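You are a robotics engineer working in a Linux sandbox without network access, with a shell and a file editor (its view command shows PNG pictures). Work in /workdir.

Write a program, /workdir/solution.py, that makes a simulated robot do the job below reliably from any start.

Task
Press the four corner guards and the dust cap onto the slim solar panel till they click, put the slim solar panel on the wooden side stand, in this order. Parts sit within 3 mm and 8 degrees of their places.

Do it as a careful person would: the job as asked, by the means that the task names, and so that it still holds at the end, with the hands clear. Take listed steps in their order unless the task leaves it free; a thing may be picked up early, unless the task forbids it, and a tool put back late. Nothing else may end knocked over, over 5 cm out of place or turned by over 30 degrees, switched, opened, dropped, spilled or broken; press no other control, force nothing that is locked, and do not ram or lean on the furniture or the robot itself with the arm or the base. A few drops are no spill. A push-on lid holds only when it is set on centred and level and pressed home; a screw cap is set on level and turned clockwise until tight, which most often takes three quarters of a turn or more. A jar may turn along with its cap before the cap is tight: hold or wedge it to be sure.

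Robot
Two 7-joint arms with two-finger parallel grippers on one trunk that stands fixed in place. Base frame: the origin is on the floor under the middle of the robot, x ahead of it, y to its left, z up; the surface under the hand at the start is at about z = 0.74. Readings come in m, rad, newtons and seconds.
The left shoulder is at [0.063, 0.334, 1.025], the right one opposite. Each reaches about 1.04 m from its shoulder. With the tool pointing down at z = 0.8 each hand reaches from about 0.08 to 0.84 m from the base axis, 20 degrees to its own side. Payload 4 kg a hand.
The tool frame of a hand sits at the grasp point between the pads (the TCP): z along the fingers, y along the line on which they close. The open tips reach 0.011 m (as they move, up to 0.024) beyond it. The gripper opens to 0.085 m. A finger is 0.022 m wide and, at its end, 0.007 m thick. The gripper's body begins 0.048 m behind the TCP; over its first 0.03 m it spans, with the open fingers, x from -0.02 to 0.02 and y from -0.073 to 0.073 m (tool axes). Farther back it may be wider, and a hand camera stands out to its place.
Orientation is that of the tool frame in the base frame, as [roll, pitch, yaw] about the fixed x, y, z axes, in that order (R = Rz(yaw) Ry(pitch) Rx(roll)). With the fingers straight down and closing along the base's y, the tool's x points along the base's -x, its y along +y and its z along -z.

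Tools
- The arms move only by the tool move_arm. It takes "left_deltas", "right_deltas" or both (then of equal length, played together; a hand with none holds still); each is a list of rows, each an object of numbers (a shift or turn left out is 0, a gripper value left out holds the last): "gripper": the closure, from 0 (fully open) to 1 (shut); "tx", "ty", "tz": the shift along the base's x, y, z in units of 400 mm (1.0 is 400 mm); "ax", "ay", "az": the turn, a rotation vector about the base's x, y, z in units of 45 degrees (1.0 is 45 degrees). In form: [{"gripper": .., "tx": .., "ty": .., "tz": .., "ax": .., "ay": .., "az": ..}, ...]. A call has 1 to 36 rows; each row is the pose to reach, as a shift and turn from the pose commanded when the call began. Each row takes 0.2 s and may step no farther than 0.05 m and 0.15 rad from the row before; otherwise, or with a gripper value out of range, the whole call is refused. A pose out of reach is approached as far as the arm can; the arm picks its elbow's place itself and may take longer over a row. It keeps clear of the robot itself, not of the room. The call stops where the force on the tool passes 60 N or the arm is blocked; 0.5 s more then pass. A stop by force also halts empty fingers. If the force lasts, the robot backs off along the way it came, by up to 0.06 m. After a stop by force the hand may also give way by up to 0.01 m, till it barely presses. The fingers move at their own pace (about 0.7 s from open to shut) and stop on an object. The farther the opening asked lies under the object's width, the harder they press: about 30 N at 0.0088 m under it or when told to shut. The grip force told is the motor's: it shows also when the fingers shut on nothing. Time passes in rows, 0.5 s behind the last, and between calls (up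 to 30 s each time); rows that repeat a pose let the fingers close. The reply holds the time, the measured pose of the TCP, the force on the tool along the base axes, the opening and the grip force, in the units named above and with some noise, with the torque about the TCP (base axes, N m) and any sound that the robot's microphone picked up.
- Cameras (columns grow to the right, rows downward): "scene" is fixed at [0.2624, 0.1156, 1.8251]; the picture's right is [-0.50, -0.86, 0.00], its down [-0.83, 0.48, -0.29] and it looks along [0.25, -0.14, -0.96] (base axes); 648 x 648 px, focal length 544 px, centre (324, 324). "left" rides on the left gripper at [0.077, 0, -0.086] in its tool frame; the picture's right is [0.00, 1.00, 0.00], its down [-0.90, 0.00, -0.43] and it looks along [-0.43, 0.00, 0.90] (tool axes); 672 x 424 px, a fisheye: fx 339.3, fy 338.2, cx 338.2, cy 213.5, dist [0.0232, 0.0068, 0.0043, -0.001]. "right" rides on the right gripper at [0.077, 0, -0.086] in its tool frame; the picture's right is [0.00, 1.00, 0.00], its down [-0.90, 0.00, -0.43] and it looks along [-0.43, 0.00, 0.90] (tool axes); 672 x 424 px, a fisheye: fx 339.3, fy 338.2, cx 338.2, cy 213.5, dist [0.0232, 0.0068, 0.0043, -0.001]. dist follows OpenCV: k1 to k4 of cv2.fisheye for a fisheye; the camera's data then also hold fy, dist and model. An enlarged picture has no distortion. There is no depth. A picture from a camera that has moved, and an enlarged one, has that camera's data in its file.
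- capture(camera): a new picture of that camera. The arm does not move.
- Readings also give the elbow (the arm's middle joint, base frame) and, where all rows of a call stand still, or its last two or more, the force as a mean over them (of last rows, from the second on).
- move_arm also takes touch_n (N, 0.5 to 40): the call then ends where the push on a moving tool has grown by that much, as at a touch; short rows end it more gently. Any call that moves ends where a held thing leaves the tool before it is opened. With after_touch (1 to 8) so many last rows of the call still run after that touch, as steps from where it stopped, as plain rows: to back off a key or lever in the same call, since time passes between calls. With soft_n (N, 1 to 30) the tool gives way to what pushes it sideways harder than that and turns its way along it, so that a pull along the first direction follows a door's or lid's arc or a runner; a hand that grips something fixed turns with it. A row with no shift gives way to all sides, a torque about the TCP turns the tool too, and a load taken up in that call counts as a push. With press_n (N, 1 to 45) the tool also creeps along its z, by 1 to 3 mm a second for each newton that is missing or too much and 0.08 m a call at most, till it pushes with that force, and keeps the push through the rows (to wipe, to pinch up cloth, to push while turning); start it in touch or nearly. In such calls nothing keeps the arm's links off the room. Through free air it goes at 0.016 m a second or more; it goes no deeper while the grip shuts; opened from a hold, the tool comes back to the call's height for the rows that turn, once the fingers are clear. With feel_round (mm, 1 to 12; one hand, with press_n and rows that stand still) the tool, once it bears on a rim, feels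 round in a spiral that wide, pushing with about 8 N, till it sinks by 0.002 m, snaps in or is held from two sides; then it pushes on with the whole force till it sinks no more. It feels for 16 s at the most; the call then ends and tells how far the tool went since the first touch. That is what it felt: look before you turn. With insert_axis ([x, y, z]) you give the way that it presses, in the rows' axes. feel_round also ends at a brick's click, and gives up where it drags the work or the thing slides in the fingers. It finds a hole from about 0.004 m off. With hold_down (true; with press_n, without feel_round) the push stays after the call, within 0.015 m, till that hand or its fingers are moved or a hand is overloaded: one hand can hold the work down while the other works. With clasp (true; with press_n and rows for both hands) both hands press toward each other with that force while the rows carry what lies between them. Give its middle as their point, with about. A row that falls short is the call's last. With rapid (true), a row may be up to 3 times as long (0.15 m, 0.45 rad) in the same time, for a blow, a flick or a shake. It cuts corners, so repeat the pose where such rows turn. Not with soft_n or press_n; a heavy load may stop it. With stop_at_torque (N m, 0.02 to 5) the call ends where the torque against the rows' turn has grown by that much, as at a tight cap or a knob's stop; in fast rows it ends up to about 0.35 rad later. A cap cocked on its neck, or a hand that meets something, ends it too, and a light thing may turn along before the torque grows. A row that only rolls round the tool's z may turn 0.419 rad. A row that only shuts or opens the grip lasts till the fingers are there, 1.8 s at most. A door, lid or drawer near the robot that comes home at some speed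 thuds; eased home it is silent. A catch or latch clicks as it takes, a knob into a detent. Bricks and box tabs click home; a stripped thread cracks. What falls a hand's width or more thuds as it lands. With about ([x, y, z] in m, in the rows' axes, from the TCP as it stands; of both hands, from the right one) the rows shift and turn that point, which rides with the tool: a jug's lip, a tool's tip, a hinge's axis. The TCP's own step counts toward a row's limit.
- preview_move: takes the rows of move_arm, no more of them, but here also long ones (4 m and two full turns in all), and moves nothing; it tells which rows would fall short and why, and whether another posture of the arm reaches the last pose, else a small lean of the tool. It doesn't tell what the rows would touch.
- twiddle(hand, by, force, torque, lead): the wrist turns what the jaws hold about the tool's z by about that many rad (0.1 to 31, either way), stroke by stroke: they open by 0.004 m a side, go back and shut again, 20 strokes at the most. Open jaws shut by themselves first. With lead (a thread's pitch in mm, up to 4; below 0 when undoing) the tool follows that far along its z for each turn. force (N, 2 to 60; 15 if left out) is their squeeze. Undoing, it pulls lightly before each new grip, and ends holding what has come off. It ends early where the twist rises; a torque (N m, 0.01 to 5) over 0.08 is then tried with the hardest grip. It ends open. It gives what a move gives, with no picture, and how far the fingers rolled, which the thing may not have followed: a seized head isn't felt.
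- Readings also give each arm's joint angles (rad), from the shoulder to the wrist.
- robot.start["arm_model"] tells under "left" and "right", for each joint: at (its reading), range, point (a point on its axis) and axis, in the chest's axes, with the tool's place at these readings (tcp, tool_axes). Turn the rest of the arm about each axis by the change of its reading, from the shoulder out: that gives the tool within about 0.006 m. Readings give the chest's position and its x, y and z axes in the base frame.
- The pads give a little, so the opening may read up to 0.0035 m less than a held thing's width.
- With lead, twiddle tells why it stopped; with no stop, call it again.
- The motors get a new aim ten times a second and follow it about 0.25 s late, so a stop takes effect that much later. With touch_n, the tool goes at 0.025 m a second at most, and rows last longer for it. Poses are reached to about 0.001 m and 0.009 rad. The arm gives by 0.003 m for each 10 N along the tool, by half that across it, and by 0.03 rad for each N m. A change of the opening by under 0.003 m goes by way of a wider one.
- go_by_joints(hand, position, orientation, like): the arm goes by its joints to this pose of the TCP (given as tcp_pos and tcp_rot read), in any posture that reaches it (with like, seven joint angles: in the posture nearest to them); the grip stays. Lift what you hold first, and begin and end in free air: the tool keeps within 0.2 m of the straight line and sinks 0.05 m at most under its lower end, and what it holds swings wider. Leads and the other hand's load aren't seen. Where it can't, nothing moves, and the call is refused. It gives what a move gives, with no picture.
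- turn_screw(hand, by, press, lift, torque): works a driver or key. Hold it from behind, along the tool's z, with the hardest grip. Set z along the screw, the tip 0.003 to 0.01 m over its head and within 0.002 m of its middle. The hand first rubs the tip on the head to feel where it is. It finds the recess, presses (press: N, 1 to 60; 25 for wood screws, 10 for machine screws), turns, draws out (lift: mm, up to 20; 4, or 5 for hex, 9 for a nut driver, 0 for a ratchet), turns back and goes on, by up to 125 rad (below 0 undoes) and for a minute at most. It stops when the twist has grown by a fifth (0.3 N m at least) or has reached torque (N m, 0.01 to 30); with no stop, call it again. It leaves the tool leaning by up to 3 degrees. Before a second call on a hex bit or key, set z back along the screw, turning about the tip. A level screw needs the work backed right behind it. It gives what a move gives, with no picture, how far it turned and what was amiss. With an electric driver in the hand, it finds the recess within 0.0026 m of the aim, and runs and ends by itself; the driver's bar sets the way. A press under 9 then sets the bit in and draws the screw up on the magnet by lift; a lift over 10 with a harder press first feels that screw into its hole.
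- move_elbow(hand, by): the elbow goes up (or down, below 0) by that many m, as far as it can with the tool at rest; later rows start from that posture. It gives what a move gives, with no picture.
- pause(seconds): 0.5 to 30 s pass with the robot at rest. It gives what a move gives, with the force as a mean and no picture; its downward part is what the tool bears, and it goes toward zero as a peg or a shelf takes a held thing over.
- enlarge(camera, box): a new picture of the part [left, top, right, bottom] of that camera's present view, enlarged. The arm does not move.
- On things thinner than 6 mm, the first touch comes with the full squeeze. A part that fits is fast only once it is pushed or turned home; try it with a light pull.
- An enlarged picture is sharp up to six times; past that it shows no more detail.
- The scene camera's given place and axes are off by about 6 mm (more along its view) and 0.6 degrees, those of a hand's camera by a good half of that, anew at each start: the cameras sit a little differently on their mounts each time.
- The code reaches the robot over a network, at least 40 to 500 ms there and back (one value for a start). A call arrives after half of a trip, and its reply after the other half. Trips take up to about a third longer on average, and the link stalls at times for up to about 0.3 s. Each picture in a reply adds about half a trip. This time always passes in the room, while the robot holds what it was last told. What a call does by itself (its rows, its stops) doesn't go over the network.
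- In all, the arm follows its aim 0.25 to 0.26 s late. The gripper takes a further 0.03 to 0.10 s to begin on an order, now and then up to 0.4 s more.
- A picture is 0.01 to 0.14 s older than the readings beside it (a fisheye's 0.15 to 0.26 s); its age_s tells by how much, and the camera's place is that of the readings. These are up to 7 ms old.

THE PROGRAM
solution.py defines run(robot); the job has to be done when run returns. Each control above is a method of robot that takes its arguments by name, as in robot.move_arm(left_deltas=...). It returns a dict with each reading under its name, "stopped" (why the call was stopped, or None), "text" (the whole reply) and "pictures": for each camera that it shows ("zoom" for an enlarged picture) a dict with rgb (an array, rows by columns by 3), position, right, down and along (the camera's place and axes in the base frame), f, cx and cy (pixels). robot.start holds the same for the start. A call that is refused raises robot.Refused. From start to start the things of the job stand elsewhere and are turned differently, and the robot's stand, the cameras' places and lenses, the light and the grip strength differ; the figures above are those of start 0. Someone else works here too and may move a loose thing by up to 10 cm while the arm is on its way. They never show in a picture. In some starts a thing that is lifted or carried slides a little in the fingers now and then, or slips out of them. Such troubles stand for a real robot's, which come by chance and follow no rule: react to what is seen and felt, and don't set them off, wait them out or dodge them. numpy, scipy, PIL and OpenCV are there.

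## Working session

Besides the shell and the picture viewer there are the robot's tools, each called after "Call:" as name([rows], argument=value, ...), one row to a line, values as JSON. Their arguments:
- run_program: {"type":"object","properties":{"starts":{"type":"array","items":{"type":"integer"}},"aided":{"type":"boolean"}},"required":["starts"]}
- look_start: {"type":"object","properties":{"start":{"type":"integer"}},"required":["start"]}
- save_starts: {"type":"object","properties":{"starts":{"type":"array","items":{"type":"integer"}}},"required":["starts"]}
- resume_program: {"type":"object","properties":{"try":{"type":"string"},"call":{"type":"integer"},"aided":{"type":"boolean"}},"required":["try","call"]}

Start 0 reads:
time_s: 0.0
left_tcp_pos: [0.5312, 0.312, 1.0317]
left_tcp_rot: [-3.141, 0.0, -3.141]
left_ft_force: [0.6, 0.3, 0.9]
left_wrist_torque: [0.02, 0.04, 0.04]
left_gripper_width: 0.0853
left_grasp_force: 0.0
left_joint angles: [0.668, 0.546, 1.068, 1.419, -0.476, 1.452, -2.749]
left_elbow: [0.2412, 0.1982, 1.3793]
right_tcp_pos: [0.5106, -0.1858, 1.0292]
right_tcp_rot: [3.142, 0.0, -3.141]
right_ft_force: [0.2, -0.2, -0.1]
right_wrist_torque: [0.0, 0.01, 0.01]
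right_gripper_width: 0.0852
right_grasp_force: 0.1
right_joint angles: [-0.175, 0.529, -0.808, 1.374, 0.379, 1.398, 2.513]
right_elbow: [0.265, -0.3751, 1.3911]
chest position: [-0.0, 0.0, 1.0247]
chest axes: [[1.0, 0.0, 0.0], [0.0, 1.0, 0.0], [0.0, 0.0, 1.0]]
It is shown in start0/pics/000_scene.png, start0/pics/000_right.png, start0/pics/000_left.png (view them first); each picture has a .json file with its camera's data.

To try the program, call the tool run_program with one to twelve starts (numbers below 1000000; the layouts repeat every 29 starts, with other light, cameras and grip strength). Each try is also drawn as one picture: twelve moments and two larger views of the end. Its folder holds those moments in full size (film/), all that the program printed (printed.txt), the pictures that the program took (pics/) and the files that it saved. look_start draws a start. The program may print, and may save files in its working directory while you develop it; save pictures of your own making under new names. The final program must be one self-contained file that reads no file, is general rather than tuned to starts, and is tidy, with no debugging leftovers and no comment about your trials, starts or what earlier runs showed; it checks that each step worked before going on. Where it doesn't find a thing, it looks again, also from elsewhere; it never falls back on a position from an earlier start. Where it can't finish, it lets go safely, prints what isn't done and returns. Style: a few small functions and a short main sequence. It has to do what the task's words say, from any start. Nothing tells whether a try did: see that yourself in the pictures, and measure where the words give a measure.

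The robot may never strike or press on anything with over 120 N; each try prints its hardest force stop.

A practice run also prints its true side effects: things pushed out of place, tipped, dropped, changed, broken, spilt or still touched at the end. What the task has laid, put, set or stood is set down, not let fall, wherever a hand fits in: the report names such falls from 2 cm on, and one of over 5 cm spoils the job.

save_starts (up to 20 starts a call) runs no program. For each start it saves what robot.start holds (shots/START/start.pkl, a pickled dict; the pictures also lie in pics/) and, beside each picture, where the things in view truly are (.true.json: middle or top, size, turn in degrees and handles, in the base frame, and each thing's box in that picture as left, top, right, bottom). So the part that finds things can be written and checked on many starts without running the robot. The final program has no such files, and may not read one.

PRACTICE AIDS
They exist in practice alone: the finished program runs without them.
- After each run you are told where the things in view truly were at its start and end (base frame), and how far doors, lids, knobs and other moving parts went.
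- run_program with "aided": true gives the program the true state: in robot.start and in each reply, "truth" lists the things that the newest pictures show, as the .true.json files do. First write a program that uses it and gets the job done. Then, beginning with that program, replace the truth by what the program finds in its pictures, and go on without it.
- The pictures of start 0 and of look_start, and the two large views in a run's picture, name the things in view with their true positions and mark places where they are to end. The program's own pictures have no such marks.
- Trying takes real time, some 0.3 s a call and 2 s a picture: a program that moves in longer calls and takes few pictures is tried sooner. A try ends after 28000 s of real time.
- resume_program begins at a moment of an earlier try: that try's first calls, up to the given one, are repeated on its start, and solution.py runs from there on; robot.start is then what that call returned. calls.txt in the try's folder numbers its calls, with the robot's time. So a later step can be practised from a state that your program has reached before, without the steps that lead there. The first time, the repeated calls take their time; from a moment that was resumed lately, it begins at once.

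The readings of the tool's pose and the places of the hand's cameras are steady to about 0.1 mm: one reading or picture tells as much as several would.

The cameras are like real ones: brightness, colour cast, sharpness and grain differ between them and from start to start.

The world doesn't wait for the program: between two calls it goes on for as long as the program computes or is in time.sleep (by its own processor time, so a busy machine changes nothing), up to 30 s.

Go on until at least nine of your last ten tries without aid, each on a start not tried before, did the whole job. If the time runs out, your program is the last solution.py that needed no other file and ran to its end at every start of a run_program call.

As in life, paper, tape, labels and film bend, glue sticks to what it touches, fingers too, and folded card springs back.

```bash
cd /workdir; ls -laR . | head -50; cat start0/pics/*.json; nproc; python3 -V; pip list 2>/dev/null | head -50
```

```text
.:
total 16
drwxr-xr-x  4 agent agent 4096 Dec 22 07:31 .
drwxr-xr-x 22 root  root  4096 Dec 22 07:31 ..
drwxr-xr-x  2 agent agent 4096 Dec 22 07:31 pics
drwxr-xr-x  3 agent agent 4096 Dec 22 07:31 start0

./pics:
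total 8
drwxr-xr-x 2 agent agent 4096 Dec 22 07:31 .
drwxr-xr-x 4 agent agent 4096 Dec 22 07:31 ..

./start0:
total 12
drwxr-xr-x 3 agent agent 4096 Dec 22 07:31 .
drwxr-xr-x 4 agent agent 4096 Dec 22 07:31 ..
drwxr-xr-x 2 agent agent 4096 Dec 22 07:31 pics

./start0/pics:
total 1244
drwxr-xr-x 2 agent agent   4096 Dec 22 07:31 .
drwxr-xr-x 3 agent agent   4096 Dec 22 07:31 ..
-rw-r--r-- 1 agent agent    272 Jan  1  1970 000_left.json
-rw-r--r-- 1 agent agent 340968 Jan  1  1970 000_left.png
-rw-r--r-- 1 agent agent    273 Jan  1  1970 000_right.json
-rw-r--r-- 1 agent agent 345385 Jan  1  1970 000_right.png
-rw-r--r-- 1 agent agent    198 Jan  1  1970 000_scene.json
-rw-r--r-- 1 agent agent 558833 Jan  1  1970 000_scene.png
{"position": [0.4541, 0.3126, 1.1174], "right": [-0.0001, 1.0, -0.0003], "down": [0.9017, 0.0003, 0.4324], "along": [0.4324, -0.0003, -0.9017], "f": 339.3, "cx": 338.2, "cy": 213.5, "fy": 338.2, "dist": [0.0232, 0.0068, 0.0043, -0.001], "model": "fisheye", "age_s": 0.191}{"position": [0.4339, -0.1856, 1.1154], "right": [-0.0005, 1.0, -0.0007], "down": [0.9018, 0.0008, 0.4321], "along": [0.4321, -0.0004, -0.9018], "f": 339.3, "cx": 338.2, "cy": 213.5, "fy": 338.2, "dist": [0.0232, 0.0068, 0.0043, -0.001], "model": "fisheye", "age_s": 0.247}{"position": [0.2624, 0.1156, 1.8251], "right": [-0.5026, -0.8645, 0.0], "down": [-0.8278, 0.4813, -0.2884], "along": [0.2493, -0.145, -0.9575], "f": 543.7, "cx": 324.0, "cy": 324.0, "age_s": 0.024}2
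Python 3.13.15
```

View /workdir/start0/pics/000_scene.png

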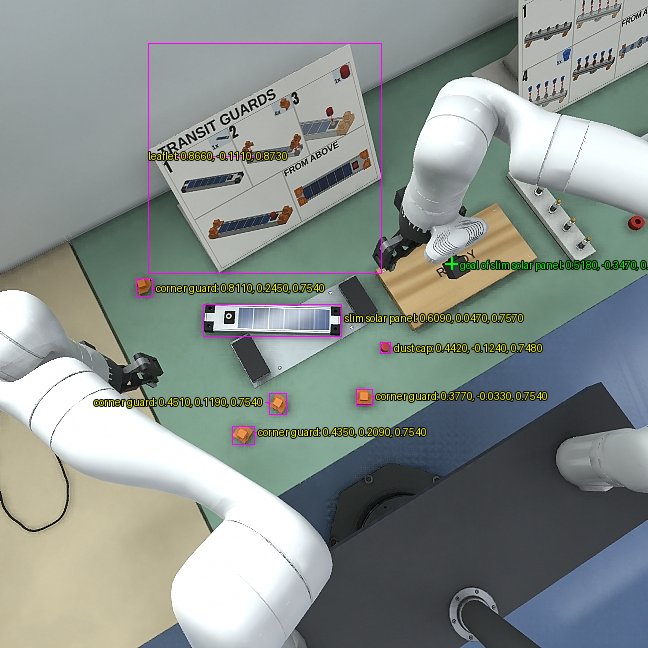

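View /workdir/start0/pics/000_right.png

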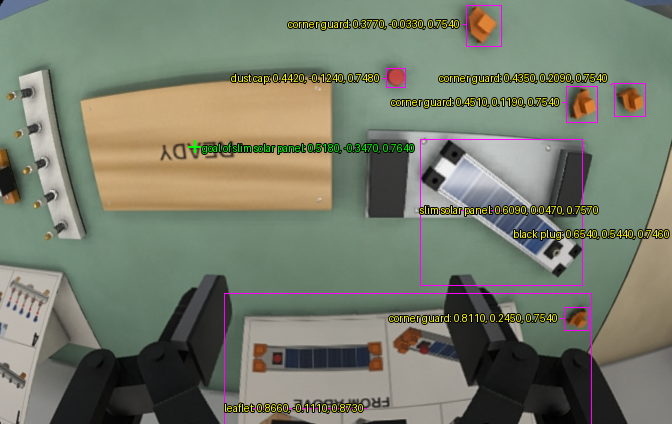

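View /workdir/start0/pics/000_left.png

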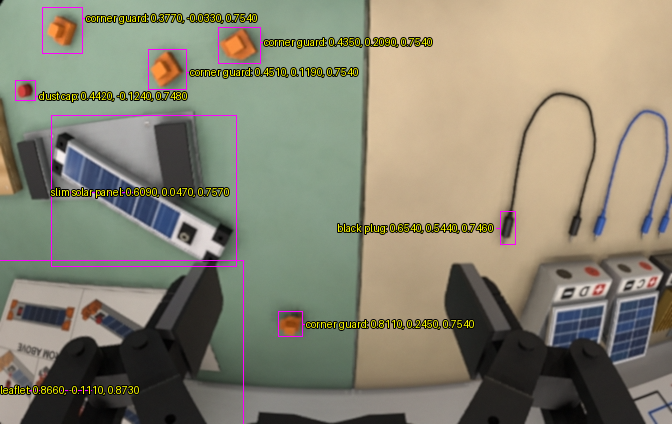

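Call:
save_starts(starts=[0,1,2,3,4,5,6,7,8,9,10,11,12,13,14,15,16,17,18,19])

```text
shots/0: start.pkl, pics/000_scene.true.json, pics/000_right.true.json, pics/000_left.true.json
shots/1: start.pkl, pics/000_scene.true.json, pics/000_right.true.json, pics/000_left.true.json
shots/2: start.pkl, pics/000_scene.true.json, pics/000_right.true.json, pics/000_left.true.json
shots/3: start.pkl, pics/000_scene.true.json, pics/000_right.true.json, pics/000_left.true.json
shots/4: start.pkl, pics/000_scene.true.json, pics/000_right.true.json, pics/000_left.true.json
shots/5: start.pkl, pics/000_scene.true.json, pics/000_right.true.json, pics/000_left.true.json
shots/6: start.pkl, pics/000_scene.true.json, pics/000_right.true.json, pics/000_left.true.json
shots/7: start.pkl, pics/000_scene.true.json, pics/000_right.true.json, pics/000_left.true.json
shots/8: start.pkl, pics/000_scene.true.json, pics/000_right.true.json, pics/000_left.true.json
shots/9: start.pkl, pics/000_scene.true.json, pics/000_right.true.json, pics/000_left.true.json
shots/10: start.pkl, pics/000_scene.true.json, pics/000_right.true.json, pics/000_left.true.json
shots/11: start.pkl, pics/000_scene.true.json, pics/000_right.true.json, pics/000_left.true.json
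shots/12: start.pkl, pics/000_scene.true.json, pics/000_right.true.json, pics/000_left.true.json
shots/13: start.pkl, pics/000_scene.true.json, pics/000_right.true.json, pics/000_left.true.json
shots/14: start.pkl, pics/000_scene.true.json, pics/000_right.true.json, pics/000_left.true.json
shots/15: start.pkl, pics/000_scene.true.json, pics/000_right.true.json, pics/000_left.true.json
shots/16: start.pkl, pics/000_scene.true.json, pics/000_right.true.json, pics/000_left.true.json
shots/17: start.pkl, pics/000_scene.true.json, pics/000_right.true.json, pics/000_left.true.json
shots/18: start.pkl, pics/000_scene.true.json, pics/000_right.true.json, pics/000_left.true.json
shots/19: start.pkl, pics/000_scene.true.json, pics/000_right.true.json, pics/000_left.true.json
```

```bash
cd /workdir; ls -R . | head -60; python3 -c "
import numpy, scipy, cv2, PIL; print(numpy.__version__, scipy.__version__, cv2.__version__, PIL.__version__)"; free -g
```

```text
.:
pics
shots
start0

./pics:

./shots:
0
1
10
11
12
13
14
15
16
17
18
19
2
3
4
5
6
7
8
9

./shots/0:
pics
start.pkl

./shots/0/pics:
000_left.json
000_left.png
000_left.true.json
000_right.json
000_right.png
000_right.true.json
000_scene.json
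000_scene.png
000_scene.true.json

./shots/1:
pics
start.pkl

./shots/1/pics:
000_left.json
000_left.png
000_left.true.json
000_right.json
000_right.png
000_right.true.json
000_scene.json
000_scene.png
000_scene.true.json

./shots/10:
2.3.5 1.16.1 4.12.0 12.3.0
               total        used        free      shared  buff/cache   available
Mem:               3           0           3           0           0           3
Swap:              0           0           0
```

```bash
cd /workdir; cat shots/0/pics/000_scene.true.json; echo; cat shots/0/pics/000_right.true.json; echo; python3 -c "
import pickle
s=pickle.load(open('shots/0/start.pkl','rb'))
for k,v in s.items():
    if k=='pictures':
        for c,p in v.items(): print(c,{a:(b.shape if hasattr(b,'shape') and b.size>10 else b) for a,b in p.items()})
    else: print(k,repr(v))
"
```

```text
{"time_s": 0.0, "things": [{"name": "corner guard", "centre": [0.451, 0.119, 0.754], "size": [0.03, 0.03, 0.029], "yaw": 29.0, "tilt": 0, "foot_top_z": [0.74, 0.769], "box": [269, 393, 286, 414]}, {"name": "corner guard", "centre": [0.811, 0.245, 0.754], "size": [0.03, 0.03, 0.029], "yaw": -11.0, "tilt": 0, "foot_top_z": [0.74, 0.769], "box": [136, 278, 152, 296]}, {"name": "corner guard", "centre": [0.435, 0.209, 0.754], "size": [0.03, 0.03, 0.029], "yaw": 117.0, "tilt": 0, "foot_top_z": [0.74, 0.769], "box": [232, 426, 254, 444]}, {"name": "corner guard", "centre": [0.377, -0.033, 0.754], "size": [0.03, 0.03, 0.029], "yaw": 56.0, "tilt": 0, "foot_top_z": [0.74, 0.769], "box": [356, 389, 372, 405]}, {"name": "dust cap", "centre": [0.442, -0.124, 0.748], "size": [0.019, 0.019, 0.016], "yaw": 173.0, "tilt": 0, "foot_top_z": [0.74, 0.756], "box": [380, 342, 390, 353]}, {"name": "slim solar panel", "centre": [0.609, 0.047, 0.757],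 "size": [0.28, 0.058, 0.027], "yaw": 58.0, "tilt": 0, "foot_top_z": [0.744, 0.771], "box": [203, 304, 341, 336]}, {"name": "wooden side stand", "top": [0.518, -0.347, 0.764], "size": [0.31, 0.15], "yaw": -90.0}, {"name": "black plug", "centre": [0.654, 0.544, 0.746], "size": [0.013, 0.013, 0.052], "yaw": -90.0, "tilt": 90, "foot_top_z": [0.74, 0.753]}, {"name": "leaflet", "centre": [0.866, -0.111, 0.873], "size": [0.42, 0.193, 0.265], "yaw": -88.0, "tilt": 0, "foot_top_z": [0.74, 1.005], "box": [148, 43, 381, 273]}]}
{"time_s": 0.0, "things": [{"name": "corner guard", "centre": [0.451, 0.119, 0.754], "size": [0.03, 0.03, 0.029], "yaw": 29.0, "tilt": 0, "foot_top_z": [0.74, 0.769], "box": [566, 86, 597, 122]}, {"name": "corner guard", "centre": [0.811, 0.245, 0.754], "size": [0.03, 0.03, 0.029], "yaw": -11.0, "tilt": 0, "foot_top_z": [0.74, 0.769], "box": [564, 307, 588, 330]}, {"name": "corner guard", "centre": [0.435, 0.209, 0.754], "size": [0.03, 0.03, 0.029], "yaw": 117.0, "tilt": 0, "foot_top_z": [0.74, 0.769], "box": [614, 83, 645, 116]}, {"name": "corner guard", "centre": [0.377, -0.033, 0.754], "size": [0.03, 0.03, 0.029], "yaw": 56.0, "tilt": 0, "foot_top_z": [0.74, 0.769], "box": [466, 5, 501, 46]}, {"name": "dust cap", "centre": [0.442, -0.124, 0.748], "size": [0.019, 0.019, 0.016], "yaw": 173.0, "tilt": 0, "foot_top_z": [0.74, 0.756], "box": [386, 68, 405, 87]}, {"name": "slim solar panel", "centre": [0.609, 0.047, 0.757], "size": [0.28, 0.058, 0.027], "yaw": 58.0, "tilt": 0, "foot_top_z": [0.744, 0.771], "box": [420, 139, 582, 285]}, {"name": "wooden side stand", "top": [0.518, -0.347, 0.764], "size": [0.31, 0.15], "yaw": -90.0}, {"name": "black plug", "centre": [0.654, 0.544, 0.746], "size": [0.013, 0.013, 0.052], "yaw": -90.0, "tilt": 90, "foot_top_z": [0.74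, 0.753], "box": [695, 223, 707, 247]}, {"name": "leaflet", "centre": [0.866, -0.111, 0.873], "size": [0.42, 0.193, 0.265], "yaw": -88.0, "tilt": 0, "foot_top_z": [0.74, 1.005], "box": [224, 293, 591, 519]}]}
stopped None
text 'time_s: 0.0\nleft_tcp_pos: [0.5312, 0.312, 1.0317]\nleft_tcp_rot: [-3.141, 0.0, -3.141]\nleft_ft_force: [0.6, 0.3, 0.9]\nleft_wrist_torque: [0.02, 0.04, 0.04]\nleft_gripper_width: 0.0853\nleft_grasp_force: 0.0\nleft_joint angles: [0.668, 0.546, 1.068, 1.419, -0.476, 1.452, -2.749]\nleft_elbow: [0.2412, 0.1982, 1.3793]\nright_tcp_pos: [0.5106, -0.1858, 1.0292]\nright_tcp_rot: [3.142, 0.0, -3.141]\nright_ft_force: [0.2, -0.2, -0.1]\nright_wrist_torque: [0.0, 0.01, 0.01]\nright_gripper_width: 0.0852\nright_grasp_force: 0.1\nright_joint angles: [-0.175, 0.529, -0.808, 1.374, 0.379, 1.398, 2.513]\nright_elbow: [0.265, -0.3751, 1.3911]\nchest position: [-0.0, 0.0, 1.0247]\nchest axes: [[1.0, 0.0, 0.0], [0.0, 1.0, 0.0], [0.0, 0.0, 1.0]]'
time_s 0.0
left_tcp_pos [0.5312, 0.312, 1.0317]
left_tcp_rot [-3.141, 0.0, -3.141]
left_ft_force [0.6, 0.3, 0.9]
left_wrist_torque [0.02, 0.04, 0.04]
left_gripper_width 0.0853
left_grasp_force 0.0
left_joint angles [0.668, 0.546, 1.068, 1.419, -0.476, 1.452, -2.749]
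left_elbow [0.2412, 0.1982, 1.3793]
right_tcp_pos [0.5106, -0.1858, 1.0292]
right_tcp_rot [3.142, 0.0, -3.141]
right_ft_force [0.2, -0.2, -0.1]
right_wrist_torque [0.0, 0.01, 0.01]
right_gripper_width 0.0852
right_grasp_force 0.1
right_joint angles [-0.175, 0.529, -0.808, 1.374, 0.379, 1.398, 2.513]
right_elbow [0.265, -0.3751, 1.3911]
chest position [-0.0, 0.0, 1.0247]
chest axes [[1.0, 0.0, 0.0], [0.0, 1.0, 0.0], [0.0, 0.0, 1.0]]
scene {'position': array([0.2624, 0.1156, 1.8251]), 'right': array([-0.5026, -0.8645,  0.    ]), 'down': array([-0.8278,  0.4813, -0.2884]), 'along': array([ 0.2493, -0.145 , -0.9575]), 'f': 543.7, 'cx': 324.0, 'cy': 324.0, 'age_s': 0.024, 'rgb': (648, 648, 3)}
right {'position': array([ 0.4339, -0.1856,  1.1154]), 'right': array([-5.e-04,  1.e+00, -7.e-04]), 'down': array([9.018e-01, 8.000e-04, 4.321e-01]), 'along': array([ 4.321e-01, -4.000e-04, -9.018e-01]), 'f': 339.3, 'cx': 338.2, 'cy': 213.5, 'fy': 338.2, 'dist': array([ 0.0232,  0.0068,  0.0043, -0.001 ]), 'model': 'fisheye', 'age_s': 0.247, 'rgb': (424, 672, 3)}
left {'position': array([0.4541, 0.3126, 1.1174]), 'right': array([-1.e-04,  1.e+00, -3.e-04]), 'down': array([9.017e-01, 3.000e-04, 4.324e-01]), 'along': array([ 4.324e-01, -3.000e-04, -9.017e-01]), 'f': 339.3, 'cx': 338.2, 'cy': 213.5, 'fy': 338.2, 'dist': array([ 0.0232,  0.0068,  0.0043, -0.001 ]), 'model': 'fisheye', 'age_s': 0.191, 'rgb': (424, 672, 3)}
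arm_model {'left': {'at': [0.66794, 0.54611, 1.06814, 1.41948, -0.47613, 1.45159, -2.74924], 'range': [[-3.05433, 3.05433], [-2.19911, 2.19911], [-3.05433, 3.05433], [0.03491, 2.53073], [-3.05433, 3.05433], [-2.04204, 2.04204], [-3.05433, 3.05433]], 'point': [[0.06, 0.33, -0.1284], [0.0633, 0.3342, 0.0], [0.153, 0.2715, 0.1798], [0.2407, 0.1985, 0.3567], [0.4338, 0.2722, 0.3291], [0.531, 0.3123, 0.3165], [0.5312, 0.3121, 0.1491]], 'axis': [[0.0, 0.0, -1.0], [0.6194, 0.7851, 0.0], [0.4077, -0.3217, 0.8546], [-0.2895, 0.8421, 0.4551], [0.9176, 0.3795, -0.1185], [-0.3822, 0.9241, -0.0001], [0.0005, 0.0001, -1.0]], 'slides': [False, False, False, False, False, False, False], 'tcp': [0.5312, 0.3121, 0.007], 'tool_axes': [[-1.0, 0.0002, -0.0005], [0.0002, 1.0, 0.0001], [0.0005, 0.0001, -1.0]]}, 'right': {'at': [-0.17418, 0.52814, -0.80791, 1.37392, 0.37874, 1.39749, 2.51258], 'range': [[-3.05433, 3.05433], [-2.19911, 2.19911], [-3.05433, 3.05433], [0.03491, 2.53073], [-3.05433, 3.05433], [-2.04204, 2.04204], [-3.05433, 3.05433]], 'point': [[0.06, -0.33, -0.1284], [0.0591, -0.3353, 0.0], [0.1624, -0.36, 0.1817], [0.2636, -0.3733, 0.3658], [0.4265, -0.2475, 0.3321], [0.5107, -0.186, 0.3138], [0.5106, -0.1858, 0.1464]], 'axis': [[0.0, 0.0, 1.0], [0.1734, 0.9849, 0.0], [-0.4963, 0.0874, -0.8638], [-0.4951, 0.7888, 0.3642], [-0.7965, -0.5795, 0.1726], [-0.5883, 0.8086, 0.0001], [0.0001, 0.0, 1.0]], 'slides': [False, False, False, False, False, False, False], 'tcp': [0.5106, -0.1858, 0.0043], 'tool_axes': [[-1.0, 0.0, 0.0001], [0.0, 1.0, 0.0], [-0.0001, 0.0, -1.0]]}}
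```

Call:
save_starts(starts=[20,21,22,23,24,25,26,27,28])

```text
shots/20: start.pkl, pics/000_scene.true.json, pics/000_right.true.json, pics/000_left.true.json
shots/21: start.pkl, pics/000_scene.true.json, pics/000_right.true.json, pics/000_left.true.json
shots/22: start.pkl, pics/000_scene.true.json, pics/000_right.true.json, pics/000_left.true.json
shots/23: start.pkl, pics/000_scene.true.json, pics/000_right.true.json, pics/000_left.true.json
shots/24: start.pkl, pics/000_scene.true.json, pics/000_right.true.json, pics/000_left.true.json
shots/25: start.pkl, pics/000_scene.true.json, pics/000_right.true.json, pics/000_left.true.json
shots/26: start.pkl, pics/000_scene.true.json, pics/000_right.true.json, pics/000_left.true.json
shots/27: start.pkl, pics/000_scene.true.json, pics/000_right.true.json, pics/000_left.true.json
shots/28: start.pkl, pics/000_scene.true.json, pics/000_right.true.json, pics/000_left.true.json
```

```bash
cd /workdir; mkdir -p dev v; cat > dev/summ.py <<'E'
import json,pickle,numpy as np
from PIL import Image, ImageDraw
for s in range(29):
    th={}
    st=pickle.load(open(f'shots/{s}/start.pkl','rb'))
    for c in ['scene','left','right']:
        for t in json.load(open(f'shots/{s}/pics/000_{c}.true.json'))['things']:
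            th[(t['name'],tuple(t.get('centre',t.get('top'))))]=t
    print('==',s,'cam',st['pictures']['scene']['position'],'L',st['left_tcp_pos'],'R',st['right_tcp_pos'], st['chest position'])
    for (n,c),t in sorted(th.items()):
        print('    ',n,c,t['size'],t['yaw'],t.get('tilt'),t.get('foot_top_z'))
for k in range(5):
    im=Image.new('RGB',(648*3,648*2))
    for i in range(6):
        s=k*6+i
        if s>28: break
        st=pickle.load(open(f'shots/{s}/start.pkl','rb'))
        a=Image.fromarray(st['pictures']['scene']['rgb']); ImageDraw.Draw(a).text((5,5),str(s),fill=(255,0,0))
        im.paste(a,(648*(i%3),648*(i//3)))
    im.save(f'v/sheet{k}.png')
E
python3 dev/summ.py | head -150
```

```text
== 0 cam [0.2624 0.1156 1.8251] L [0.5312, 0.312, 1.0317] R [0.5106, -0.1858, 1.0292] [-0.0, 0.0, 1.0247]
     black plug (0.654, 0.544, 0.746) [0.013, 0.013, 0.052] -90.0 90 [0.74, 0.753]
     corner guard (0.377, -0.033, 0.754) [0.03, 0.03, 0.029] 56.0 0 [0.74, 0.769]
     corner guard (0.435, 0.209, 0.754) [0.03, 0.03, 0.029] 117.0 0 [0.74, 0.769]
     corner guard (0.451, 0.119, 0.754) [0.03, 0.03, 0.029] 29.0 0 [0.74, 0.769]
     corner guard (0.811, 0.245, 0.754) [0.03, 0.03, 0.029] -11.0 0 [0.74, 0.769]
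     dust cap (0.442, -0.124, 0.748) [0.019, 0.019, 0.016] 173.0 0 [0.74, 0.756]
     leaflet (0.866, -0.111, 0.873) [0.42, 0.193, 0.265] -88.0 0 [0.74, 1.005]
     slim solar panel (0.609, 0.047, 0.757) [0.28, 0.058, 0.027] 58.0 0 [0.744, 0.771]
     wooden side stand (0.518, -0.347, 0.764) [0.31, 0.15] -90.0 None None
== 1 cam [ 0.2699 -0.0794  1.8107] L [0.4394, 0.1355, 1.0648] R [0.4597, -0.29, 1.0196] [-0.0, -0.0001, 1.0246]
     corner guard (0.36, -0.178, 0.754) [0.03, 0.03, 0.029] -53.0 0 [0.74, 0.769]
     corner guard (0.407, -0.044, 0.754) [0.03, 0.03, 0.029] 109.0 0 [0.74, 0.769]
     corner guard (0.602, 0.21, 0.754) [0.03, 0.03, 0.029] 154.0 0 [0.74, 0.769]
     corner guard (0.661, 0.204, 0.754) [0.03, 0.03, 0.029] 114.0 0 [0.74, 0.769]
     dust cap (0.413, -0.129, 0.748) [0.019, 0.019, 0.016] 104.0 0 [0.74, 0.756]
     plunger holder (0.518, -0.597, 0.748) [0.05, 0.25, 0.017] -90.0 0 [0.74, 0.757]
     slim solar panel (0.592, -0.035, 0.757) [0.28, 0.058, 0.027] -57.0 0 [0.744, 0.771]
     spring plunger (0.418, -0.597, 0.773) [0.018, 0.018, 0.058] -90.0 0 [0.744, 0.802]
     spring plunger (0.468, -0.597, 0.773) [0.018, 0.018, 0.058] -90.0 0 [0.744, 0.802]
     spring plunger (0.518, -0.597, 0.773) [0.018, 0.018, 0.058] -90.0 0 [0.744, 0.802]
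     spring plunger (0.568, -0.597, 0.773) [0.018, 0.018, 0.058] -90.0 0 [0.744, 0.802]
     spring plunger (0.618, -0.597, 0.773) [0.018, 0.018, 0.058] -90.0 0 [0.744, 0.802]
     wooden side stand (0.518, -0.347, 0.764) [0.31, 0.15] -90.0 None None
== 2 cam [0.0412 0.0174 2.0488] L [0.4911, 0.2326, 1.0319] R [0.442, -0.1269, 1.0986] [0.0002, -0.0001, 1.0246]
     corner guard (0.375, -0.002, 0.754) [0.03, 0.03, 0.029] 137.0 0 [0.74, 0.769]
     corner guard (0.406, 0.213, 0.754) [0.03, 0.03, 0.029] 152.0 0 [0.74, 0.769]
     corner guard (0.428, 0.112, 0.754) [0.03, 0.03, 0.029] -40.0 0 [0.74, 0.769]
     corner guard (0.668, 0.135, 0.754) [0.03, 0.03, 0.029] -163.0 0 [0.74, 0.769]
     dust cap (0.347, 0.073, 0.748) [0.019, 0.019, 0.016] -33.0 0 [0.74, 0.756]
     slim solar panel (0.558, 0.098, 0.777) [0.28, 0.058, 0.027] -90.0 0 [0.764, 0.791]
     wooden side stand (0.518, -0.247, 0.764) [0.31, 0.15] -90.0 None None
== 3 cam [0.3092 0.0993 1.7437] L [0.5003, 0.2117, 1.0321] R [0.4249, -0.1759, 1.0853] [0.0, -0.0, 1.0248]
     corner guard (0.546, 0.028, 0.754) [0.03, 0.03, 0.029] -133.0 0 [0.74, 0.769]
     corner guard (0.546, 0.199, 0.754) [0.03, 0.03, 0.029] 53.0 0 [0.74, 0.769]
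     corner guard (0.563, 0.132, 0.754) [0.03, 0.03, 0.029] -19.0 0 [0.74, 0.769]
     corner guard (0.766, 0.213, 0.754) [0.03, 0.03, 0.029] -128.0 0 [0.74, 0.769]
     dust cap (0.845, 0.104, 0.748) [0.019, 0.019, 0.016] 45.0 0 [0.74, 0.756]
     slim solar panel (0.658, -0.002, 0.777) [0.28, 0.058, 0.027] -90.0 0 [0.764, 0.791]
     wooden side stand (0.618, -0.347, 0.764) [0.31, 0.15] -90.0 None None
== 4 cam [0.2861 1.0255 1.5793] L [0.4113, 0.2054, 1.0858] R [0.5273, -0.131, 1.0102] [0.0001, -0.0001, 1.0248]
     corner guard (0.41, 0.243, 0.754) [0.03, 0.03, 0.029] 138.0 0 [0.74, 0.769]
     corner guard (0.476, -0.093, 0.754) [0.03, 0.03, 0.029] 106.0 0 [0.74, 0.769]
     corner guard (0.481, 0.184, 0.754) [0.03, 0.03, 0.029] 88.0 0 [0.74, 0.769]
     corner guard (0.482, 0.113, 0.754) [0.03, 0.03, 0.029] 6.0 0 [0.74, 0.769]
     dust cap (0.485, 0.03, 0.748) [0.019, 0.019, 0.016] 168.0 0 [0.74, 0.756]
     leaflet (0.84, 0.014, 0.873) [0.42, 0.193, 0.265] -105.0 0 [0.74, 1.005]
     slim solar panel (0.608, 0.048, 0.777) [0.28, 0.058, 0.027] -90.0 0 [0.764, 0.791]
     wooden side stand (0.568, -0.297, 0.764) [0.31, 0.15] -90.0 None None
== 5 cam [ 0.1991 -0.6762  1.5677] L [0.4089, 0.2104, 1.0809] R [0.4162, -0.1958, 1.1105] [-0.0001, 0.0001, 1.0246]
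     corner guard (0.403, 0.013, 0.754) [0.03, 0.03, 0.029] -58.0 0 [0.74, 0.769]
     corner guard (0.492, -0.073, 0.754) [0.03, 0.03, 0.029] 157.0 0 [0.74, 0.769]
     corner guard (0.51, 0.06, 0.754) [0.03, 0.03, 0.029] 66.0 0 [0.74, 0.769]
     corner guard (0.605, 0.235, 0.754) [0.03, 0.03, 0.029] -72.0 0 [0.74, 0.769]
     dust cap (0.719, 0.033, 0.748) [0.019, 0.019, 0.016] -167.0 0 [0.74, 0.756]
     slim solar panel (0.608, -0.002, 0.777) [0.28, 0.058, 0.027] -90.0 0 [0.764, 0.791]
     wooden side stand (0.568, -0.347, 0.764) [0.31, 0.15] -90.0 None None
== 6 cam [0.2518 0.217  1.7876] L [0.4258, 0.4131, 1.1142] R [0.5326, -0.1062, 1.0268] [0.0001, -0.0001, 1.0248]
     corner guard (0.458, 0.329, 0.754) [0.03, 0.03, 0.029] 10.0 0 [0.74, 0.769]
     corner guard (0.515, 0.376, 0.754) [0.03, 0.03, 0.029] -90.0 0 [0.74, 0.769]
     corner guard (0.52, 0.153, 0.754) [0.03, 0.03, 0.029] -20.0 0 [0.74, 0.769]
     corner guard (0.646, 0.365, 0.754) [0.03, 0.03, 0.029] 147.0 0 [0.74, 0.769]
     dust cap (0.434, 0.014, 0.748) [0.019, 0.019, 0.016] 15.0 0 [0.74, 0.756]
     leaflet (0.869, 0.097, 0.873) [0.42, 0.193, 0.265] -83.0 0 [0.74, 1.005]
     plunger holder (0.618, -0.447, 0.748) [0.05, 0.25, 0.017] -90.0 0 [0.74, 0.757]
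     slim solar panel (0.658, 0.148, 0.777) [0.28, 0.058, 0.027] -90.0 0 [0.764, 0.791]
     spring plunger (0.518, -0.447, 0.773) [0.018, 0.018, 0.058] -90.0 0 [0.744, 0.802]
     spring plunger (0.568, -0.447, 0.773) [0.018, 0.018, 0.058] -90.0 0 [0.744, 0.802]
     spring plunger (0.618, -0.447, 0.773) [0.018, 0.018, 0.058] -90.0 0 [0.744, 0.802]
     spring plunger (0.668, -0.447, 0.773) [0.018, 0.018, 0.058] -90.0 0 [0.744, 0.802]
     wooden side stand (0.618, -0.197, 0.764) [0.31, 0.15] -90.0 None None
== 7 cam [ 0.0692 -0.0402  2.133 ] L [0.5215, 0.284, 1.0585] R [0.4467, -0.1088, 1.0908] [-0.0002, 0.0002, 1.0248]
     corner guard (0.451, 0.146, 0.754) [0.03, 0.03, 0.029] 9.0 0 [0.74, 0.769]
     corner guard (0.504, -0.161, 0.754) [0.03, 0.03, 0.029] 82.0 0 [0.74, 0.769]
     corner guard (0.533, 0.082, 0.754) [0.03, 0.03, 0.029] 167.0 0 [0.74, 0.769]
     corner guard (0.624, 0.327, 0.754) [0.03, 0.03, 0.029] -67.0 0 [0.74, 0.769]
     dust cap (0.503, 0.213, 0.748) [0.019, 0.019, 0.016] -144.0 0 [0.74, 0.756]
     leaflet (0.882, 0.161, 0.873) [0.42, 0.193, 0.265] -100.0 0 [0.74, 1.005]
     slim solar panel (0.658, 0.098, 0.777) [0.28, 0.058, 0.027] -90.0 0 [0.764, 0.791]
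     wooden side stand (0.618, -0.247, 0.764) [0.31, 0.15] -90.0 None None
== 8 cam [0.0346 0.0271 2.0831] L [0.4542, 0.2987, 1.0788] R [0.4397, -0.1346, 1.0822] [0.0002, -0.0001, 1.0248]
     corner guard (0.457, 0.206, 0.754) [0.03, 0.03, 0.029] 18.0 0 [0.74, 0.769]
     corner guard (0.474, 0.101, 0.754) [0.03, 0.03, 0.029] 94.0 0 [0.74, 0.769]
     corner guard (0.523, 0.239, 0.754) [0.03, 0.03, 0.029] 164.0 0 [0.74, 0.769]
     corner guard (0.683, 0.251, 0.754) [0.03, 0.03, 0.029] -68.0 0 [0.74, 0.769]
     dust cap (0.472, 0.042, 0.748) [0.019, 0.019, 0.016] -75.0 0 [0.74, 0.756]
     slim solar panel (0.608, -0.002, 0.777) [0.28, 0.058, 0.027] -90.0 0 [0.764, 0.791]
     wooden side stand (0.568, -0.347, 0.764) [0.31, 0.15] -90.0 None None
== 9 cam [0.229  0.1333 1.832 ] L [0.4472, 0.3087, 1.1123] R [0.4532, -0.0776, 1.0277] [0.0001, 0.0, 1.0249]
     corner guard (0.414, 0.119, 0.754) [0.03, 0.03, 0.029] 12.0 0 [0.74, 0.769]
     corner guard (0.732, 0.329, 0.754) [0.03, 0.03, 0.029] 170.0 0 [0.74, 0.769]
     corner guard (0.735, 0.213, 0.754) [0.03, 0.03, 0.029] -101.0 0 [0.74, 0.769]
     corner guard (0.746, 0.261, 0.754) [0.03, 0.03, 0.029] -95.0 0 [0.74, 0.769]
     dust cap (0.459, 0.177, 0.748) [0.019, 0.019, 0.016] -54.0 0 [0.74, 0.756]
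     leaflet (0.816, -0.082, 0.873) [0.42, 0.193, 0.265] -84.0 0 [0.74, 1.005]
     slim solar panel (0.608, 0.048, 0.777) [0.28, 0.058, 0.027] -90.0 0 [0.764, 0.791]
     wooden side stand (0.568, -0.297, 0.764) [0.31, 0.15] -90.0 None None
== 10 cam [0.2744 0.0073 1.8275] L [0.4713, 0.2706, 1.0226] R [0.5007, -0.2115, 1.0591] [-0.0, -0.0001, 1.025]
     corner guard (0.428, -0.157, 0.754) [0.03, 0.03, 0.029] -18.0 0 [0.74, 0.769]
     corner guard (0.456, 0.245, 0.754) [0.03, 0.03, 0.029] 136.0 0 [0.74, 0.769]
     corner guard (0.488, 0.11, 0.754) [0.03, 0.03, 0.029] -75.0 0 [0.74, 0.769]
     corner guard (0.729, 0.298, 0.754) [0.03, 0.03, 0.029] 118.0 0 [0.74, 0.769]
     dust cap (0.463, -0.095, 0.748) [0.019, 0.019, 0.016] 102.0 0 [0.74, 0.756]
     slim solar panel (0.608, 0.048, 0.777) [0.28, 0.058, 0.027] -90.0 0 [0.764, 0.791]
     spring plunger (0.468, -0.547, 0.773) [0.018, 0.018, 0.058] -90.0 0 [0.744, 0.802]
     spring plunger (0.518, -0.547, 0.773) [0.018, 0.018, 0.058] -90.0 0 [0.744, 0.802]
     spring plunger (0.568, -0.547, 0.773) [0.018, 0.018, 0.058] -90.0 0 [0.744, 0.802]
     wooden side stand (0.568, -0.297, 0.764) [0.31, 0.15] -90.0 None None
== 11 cam [ 0.1809 -0.0283  1.7847] L [0.4525, 0.3006, 1.0834] R [0.5344, -0.0974, 0.9981] [0.0002, -0.0001, 1.0249]
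     corner guard (0.36, 0.08, 0.754) [0.03, 0.03, 0.029] 159.0 0 [0.74, 0.769]
     corner guard (0.423, 0.297, 0.754) [0.03, 0.03, 0.029] 62.0 0 [0.74, 0.769]
     corner guard (0.555, 0.332, 0.754) [0.03, 0.03, 0.029] -73.0 0 [0.74, 0.769]
     corner guard (0.678, 0.236, 0.754) [0.03, 0.03, 0.029] -87.0 0 [0.74, 0.769]
     dust cap (0.42, 0.06, 0.748) [0.019, 0.019, 0.016] 80.0 0 [0.74, 0.756]
     leaflet (0.83, 0.082, 0.873) [0.42, 0.193, 0.265] -90.0 0 [0.74, 1.005]
     slim solar panel (0.606, 0.046, 0.757) [0.28, 0.058, 0.027] 120.0 0 [0.744, 0.771]
     wooden side stand (0.518, -0.247, 0.764) [0.31, 0.15] -90.0 None None
== 12 cam [0.0683 0.0615 2.1302] L [0.4905, 0.2341, 1.0177] R [0.4322, -0.1567, 1.0963] [0.0001, -0.0001, 1.0248]
     black plug (0.654, 0.544, 0.746) [0.013, 0.013, 0.052] -90.0 90 [0.74, 0.753]
     corner guard (0.339, -0.15, 0.754) [0.03, 0.03, 0.029] -174.0 0 [0.74, 0.769]
     corner guard (0.37, -0.247, 0.754) [0.03, 0.03, 0.029] -146.0 0 [0.74, 0.769]
     corner guard (0.652, 0.055, 0.754) [0.03, 0.03, 0.029] 74.0 0 [0.74, 0.769]
     corner guard (0.69, 0.24, 0.754) [0.03, 0.03, 0.029] -91.0 0 [0.74, 0.769]
     dust cap (0.408, -0.081, 0.748) [0.019, 0.019, 0.016] 44.0 0 [0.74, 0.756]
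     slim solar panel (0.479, 0.184, 0.753) [0.28, 0.058, 0.027] -131.0 0 [0.74, 0.767]
     wooden side stand (0.518, -0.347, 0.764) [0.31, 0.15] -90.0 None None
== 13 cam [ 0.1674 -0.0206  1.7786] L [0.4745, 0.2649, 1.0136] R [0.4331, -0.1542, 1.0528] [0.0001, -0.0002, 1.0248]
     corner guard (0.483, -0.196, 0.754) [0.03, 0.03, 0.029] -70.0 0 [0.74, 0.769]
     corner guard (0.64, 0.213, 0.754) [0.03, 0.03, 0.029] 168.0 0 [0.74, 0.769]
     corner guard (0.742, 0.033, 0.754) [0.03, 0.03, 0.029] -121.0 0 [0.74, 0.769]
     corner guard (0.788, 0.294, 0.754) [0.03, 0.03, 0.029] -176.0 0 [0.74, 0.769]
     dust cap (0.467, 0.025, 0.748) [0.019, 0.019, 0.016] 64.0 0 [0.74, 0.756]
     slim solar panel (0.464, 0.211, 0.753) [0.28, 0.058, 0.027] 78.0 0 [0.74, 0.767]
     wooden side stand (0.618, -0.347, 0.764) [0.31, 0.15] -90.0 None None
== 14 cam [0.3262 0.1151 1.7962] L [0.4835, 0.2478, 1.0716] R [0.5315, -0.112, 1.0117] [0.0001, -0.0001, 1.0249]
     corner guard (0.465, 0.241, 0.754) [0.03, 0.03, 0.029] 105.0 0 [0.74, 0.769]
     corner guard (0.474, 0.016, 0.754) [0.03, 0.03, 0.029] -130.0 0 [0.74, 0.769]
     corner guard (0.592, 0.265, 0.754) [0.03, 0.03, 0.029] -95.0 0 [0.74, 0.769]
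     corner guard (0.683, 0.278, 0.754) [0.03, 0.03, 0.029] -172.0 0 [0.74, 0.769]
     dust cap (0.459, -0.092, 0.748) [0.019, 0.019, 0.016] 85.0 0 [0.74, 0.756]
     leaflet (0.895, -0.021, 0.873) [0.42, 0.193, 0.265] -98.0 0 [0.74, 1.005]
     slim solar panel (0.656, 0.01, 0.757) [0.28, 0.058, 0.027] 116.0 0 [0.744, 0.771]
     wooden side stand (0.568, -0.297, 0.764) [0.31, 0.15] -90.0 None None
== 15 cam [0.3692 0.2628 1.7724] L [0.5272, 0.3526, 1.0674] R [0.4437, -0.1205, 1.0602] [0.0, 0.0001, 1.0246]
     corner guard (0.432, 0.076, 0.754) [0.03, 0.03, 0.029] 174.0 0 [0.74, 0.769]
     corner guard (0.539, 0.241, 0.754) [0.03, 0.03, 0.029] -118.0 0 [0.74, 0.769]
     corner guard (0.54, -0.057, 0.754) [0.03, 0.03, 0.029] 118.0 0 [0.74, 0.769]
     corner guard (0.74, 0.243, 0.754) [0.03, 0.03, 0.029] 1.0 0 [0.74, 0.769]
     dust cap (0.549, 0.15, 0.748) [0.019, 0.019, 0.016] -24.0 0 [0.74, 0.756]
     slim solar panel (0.658, 0.048, 0.777) [0.28, 0.058, 0.027] -90.0 0 [0.764, 0.791]
```

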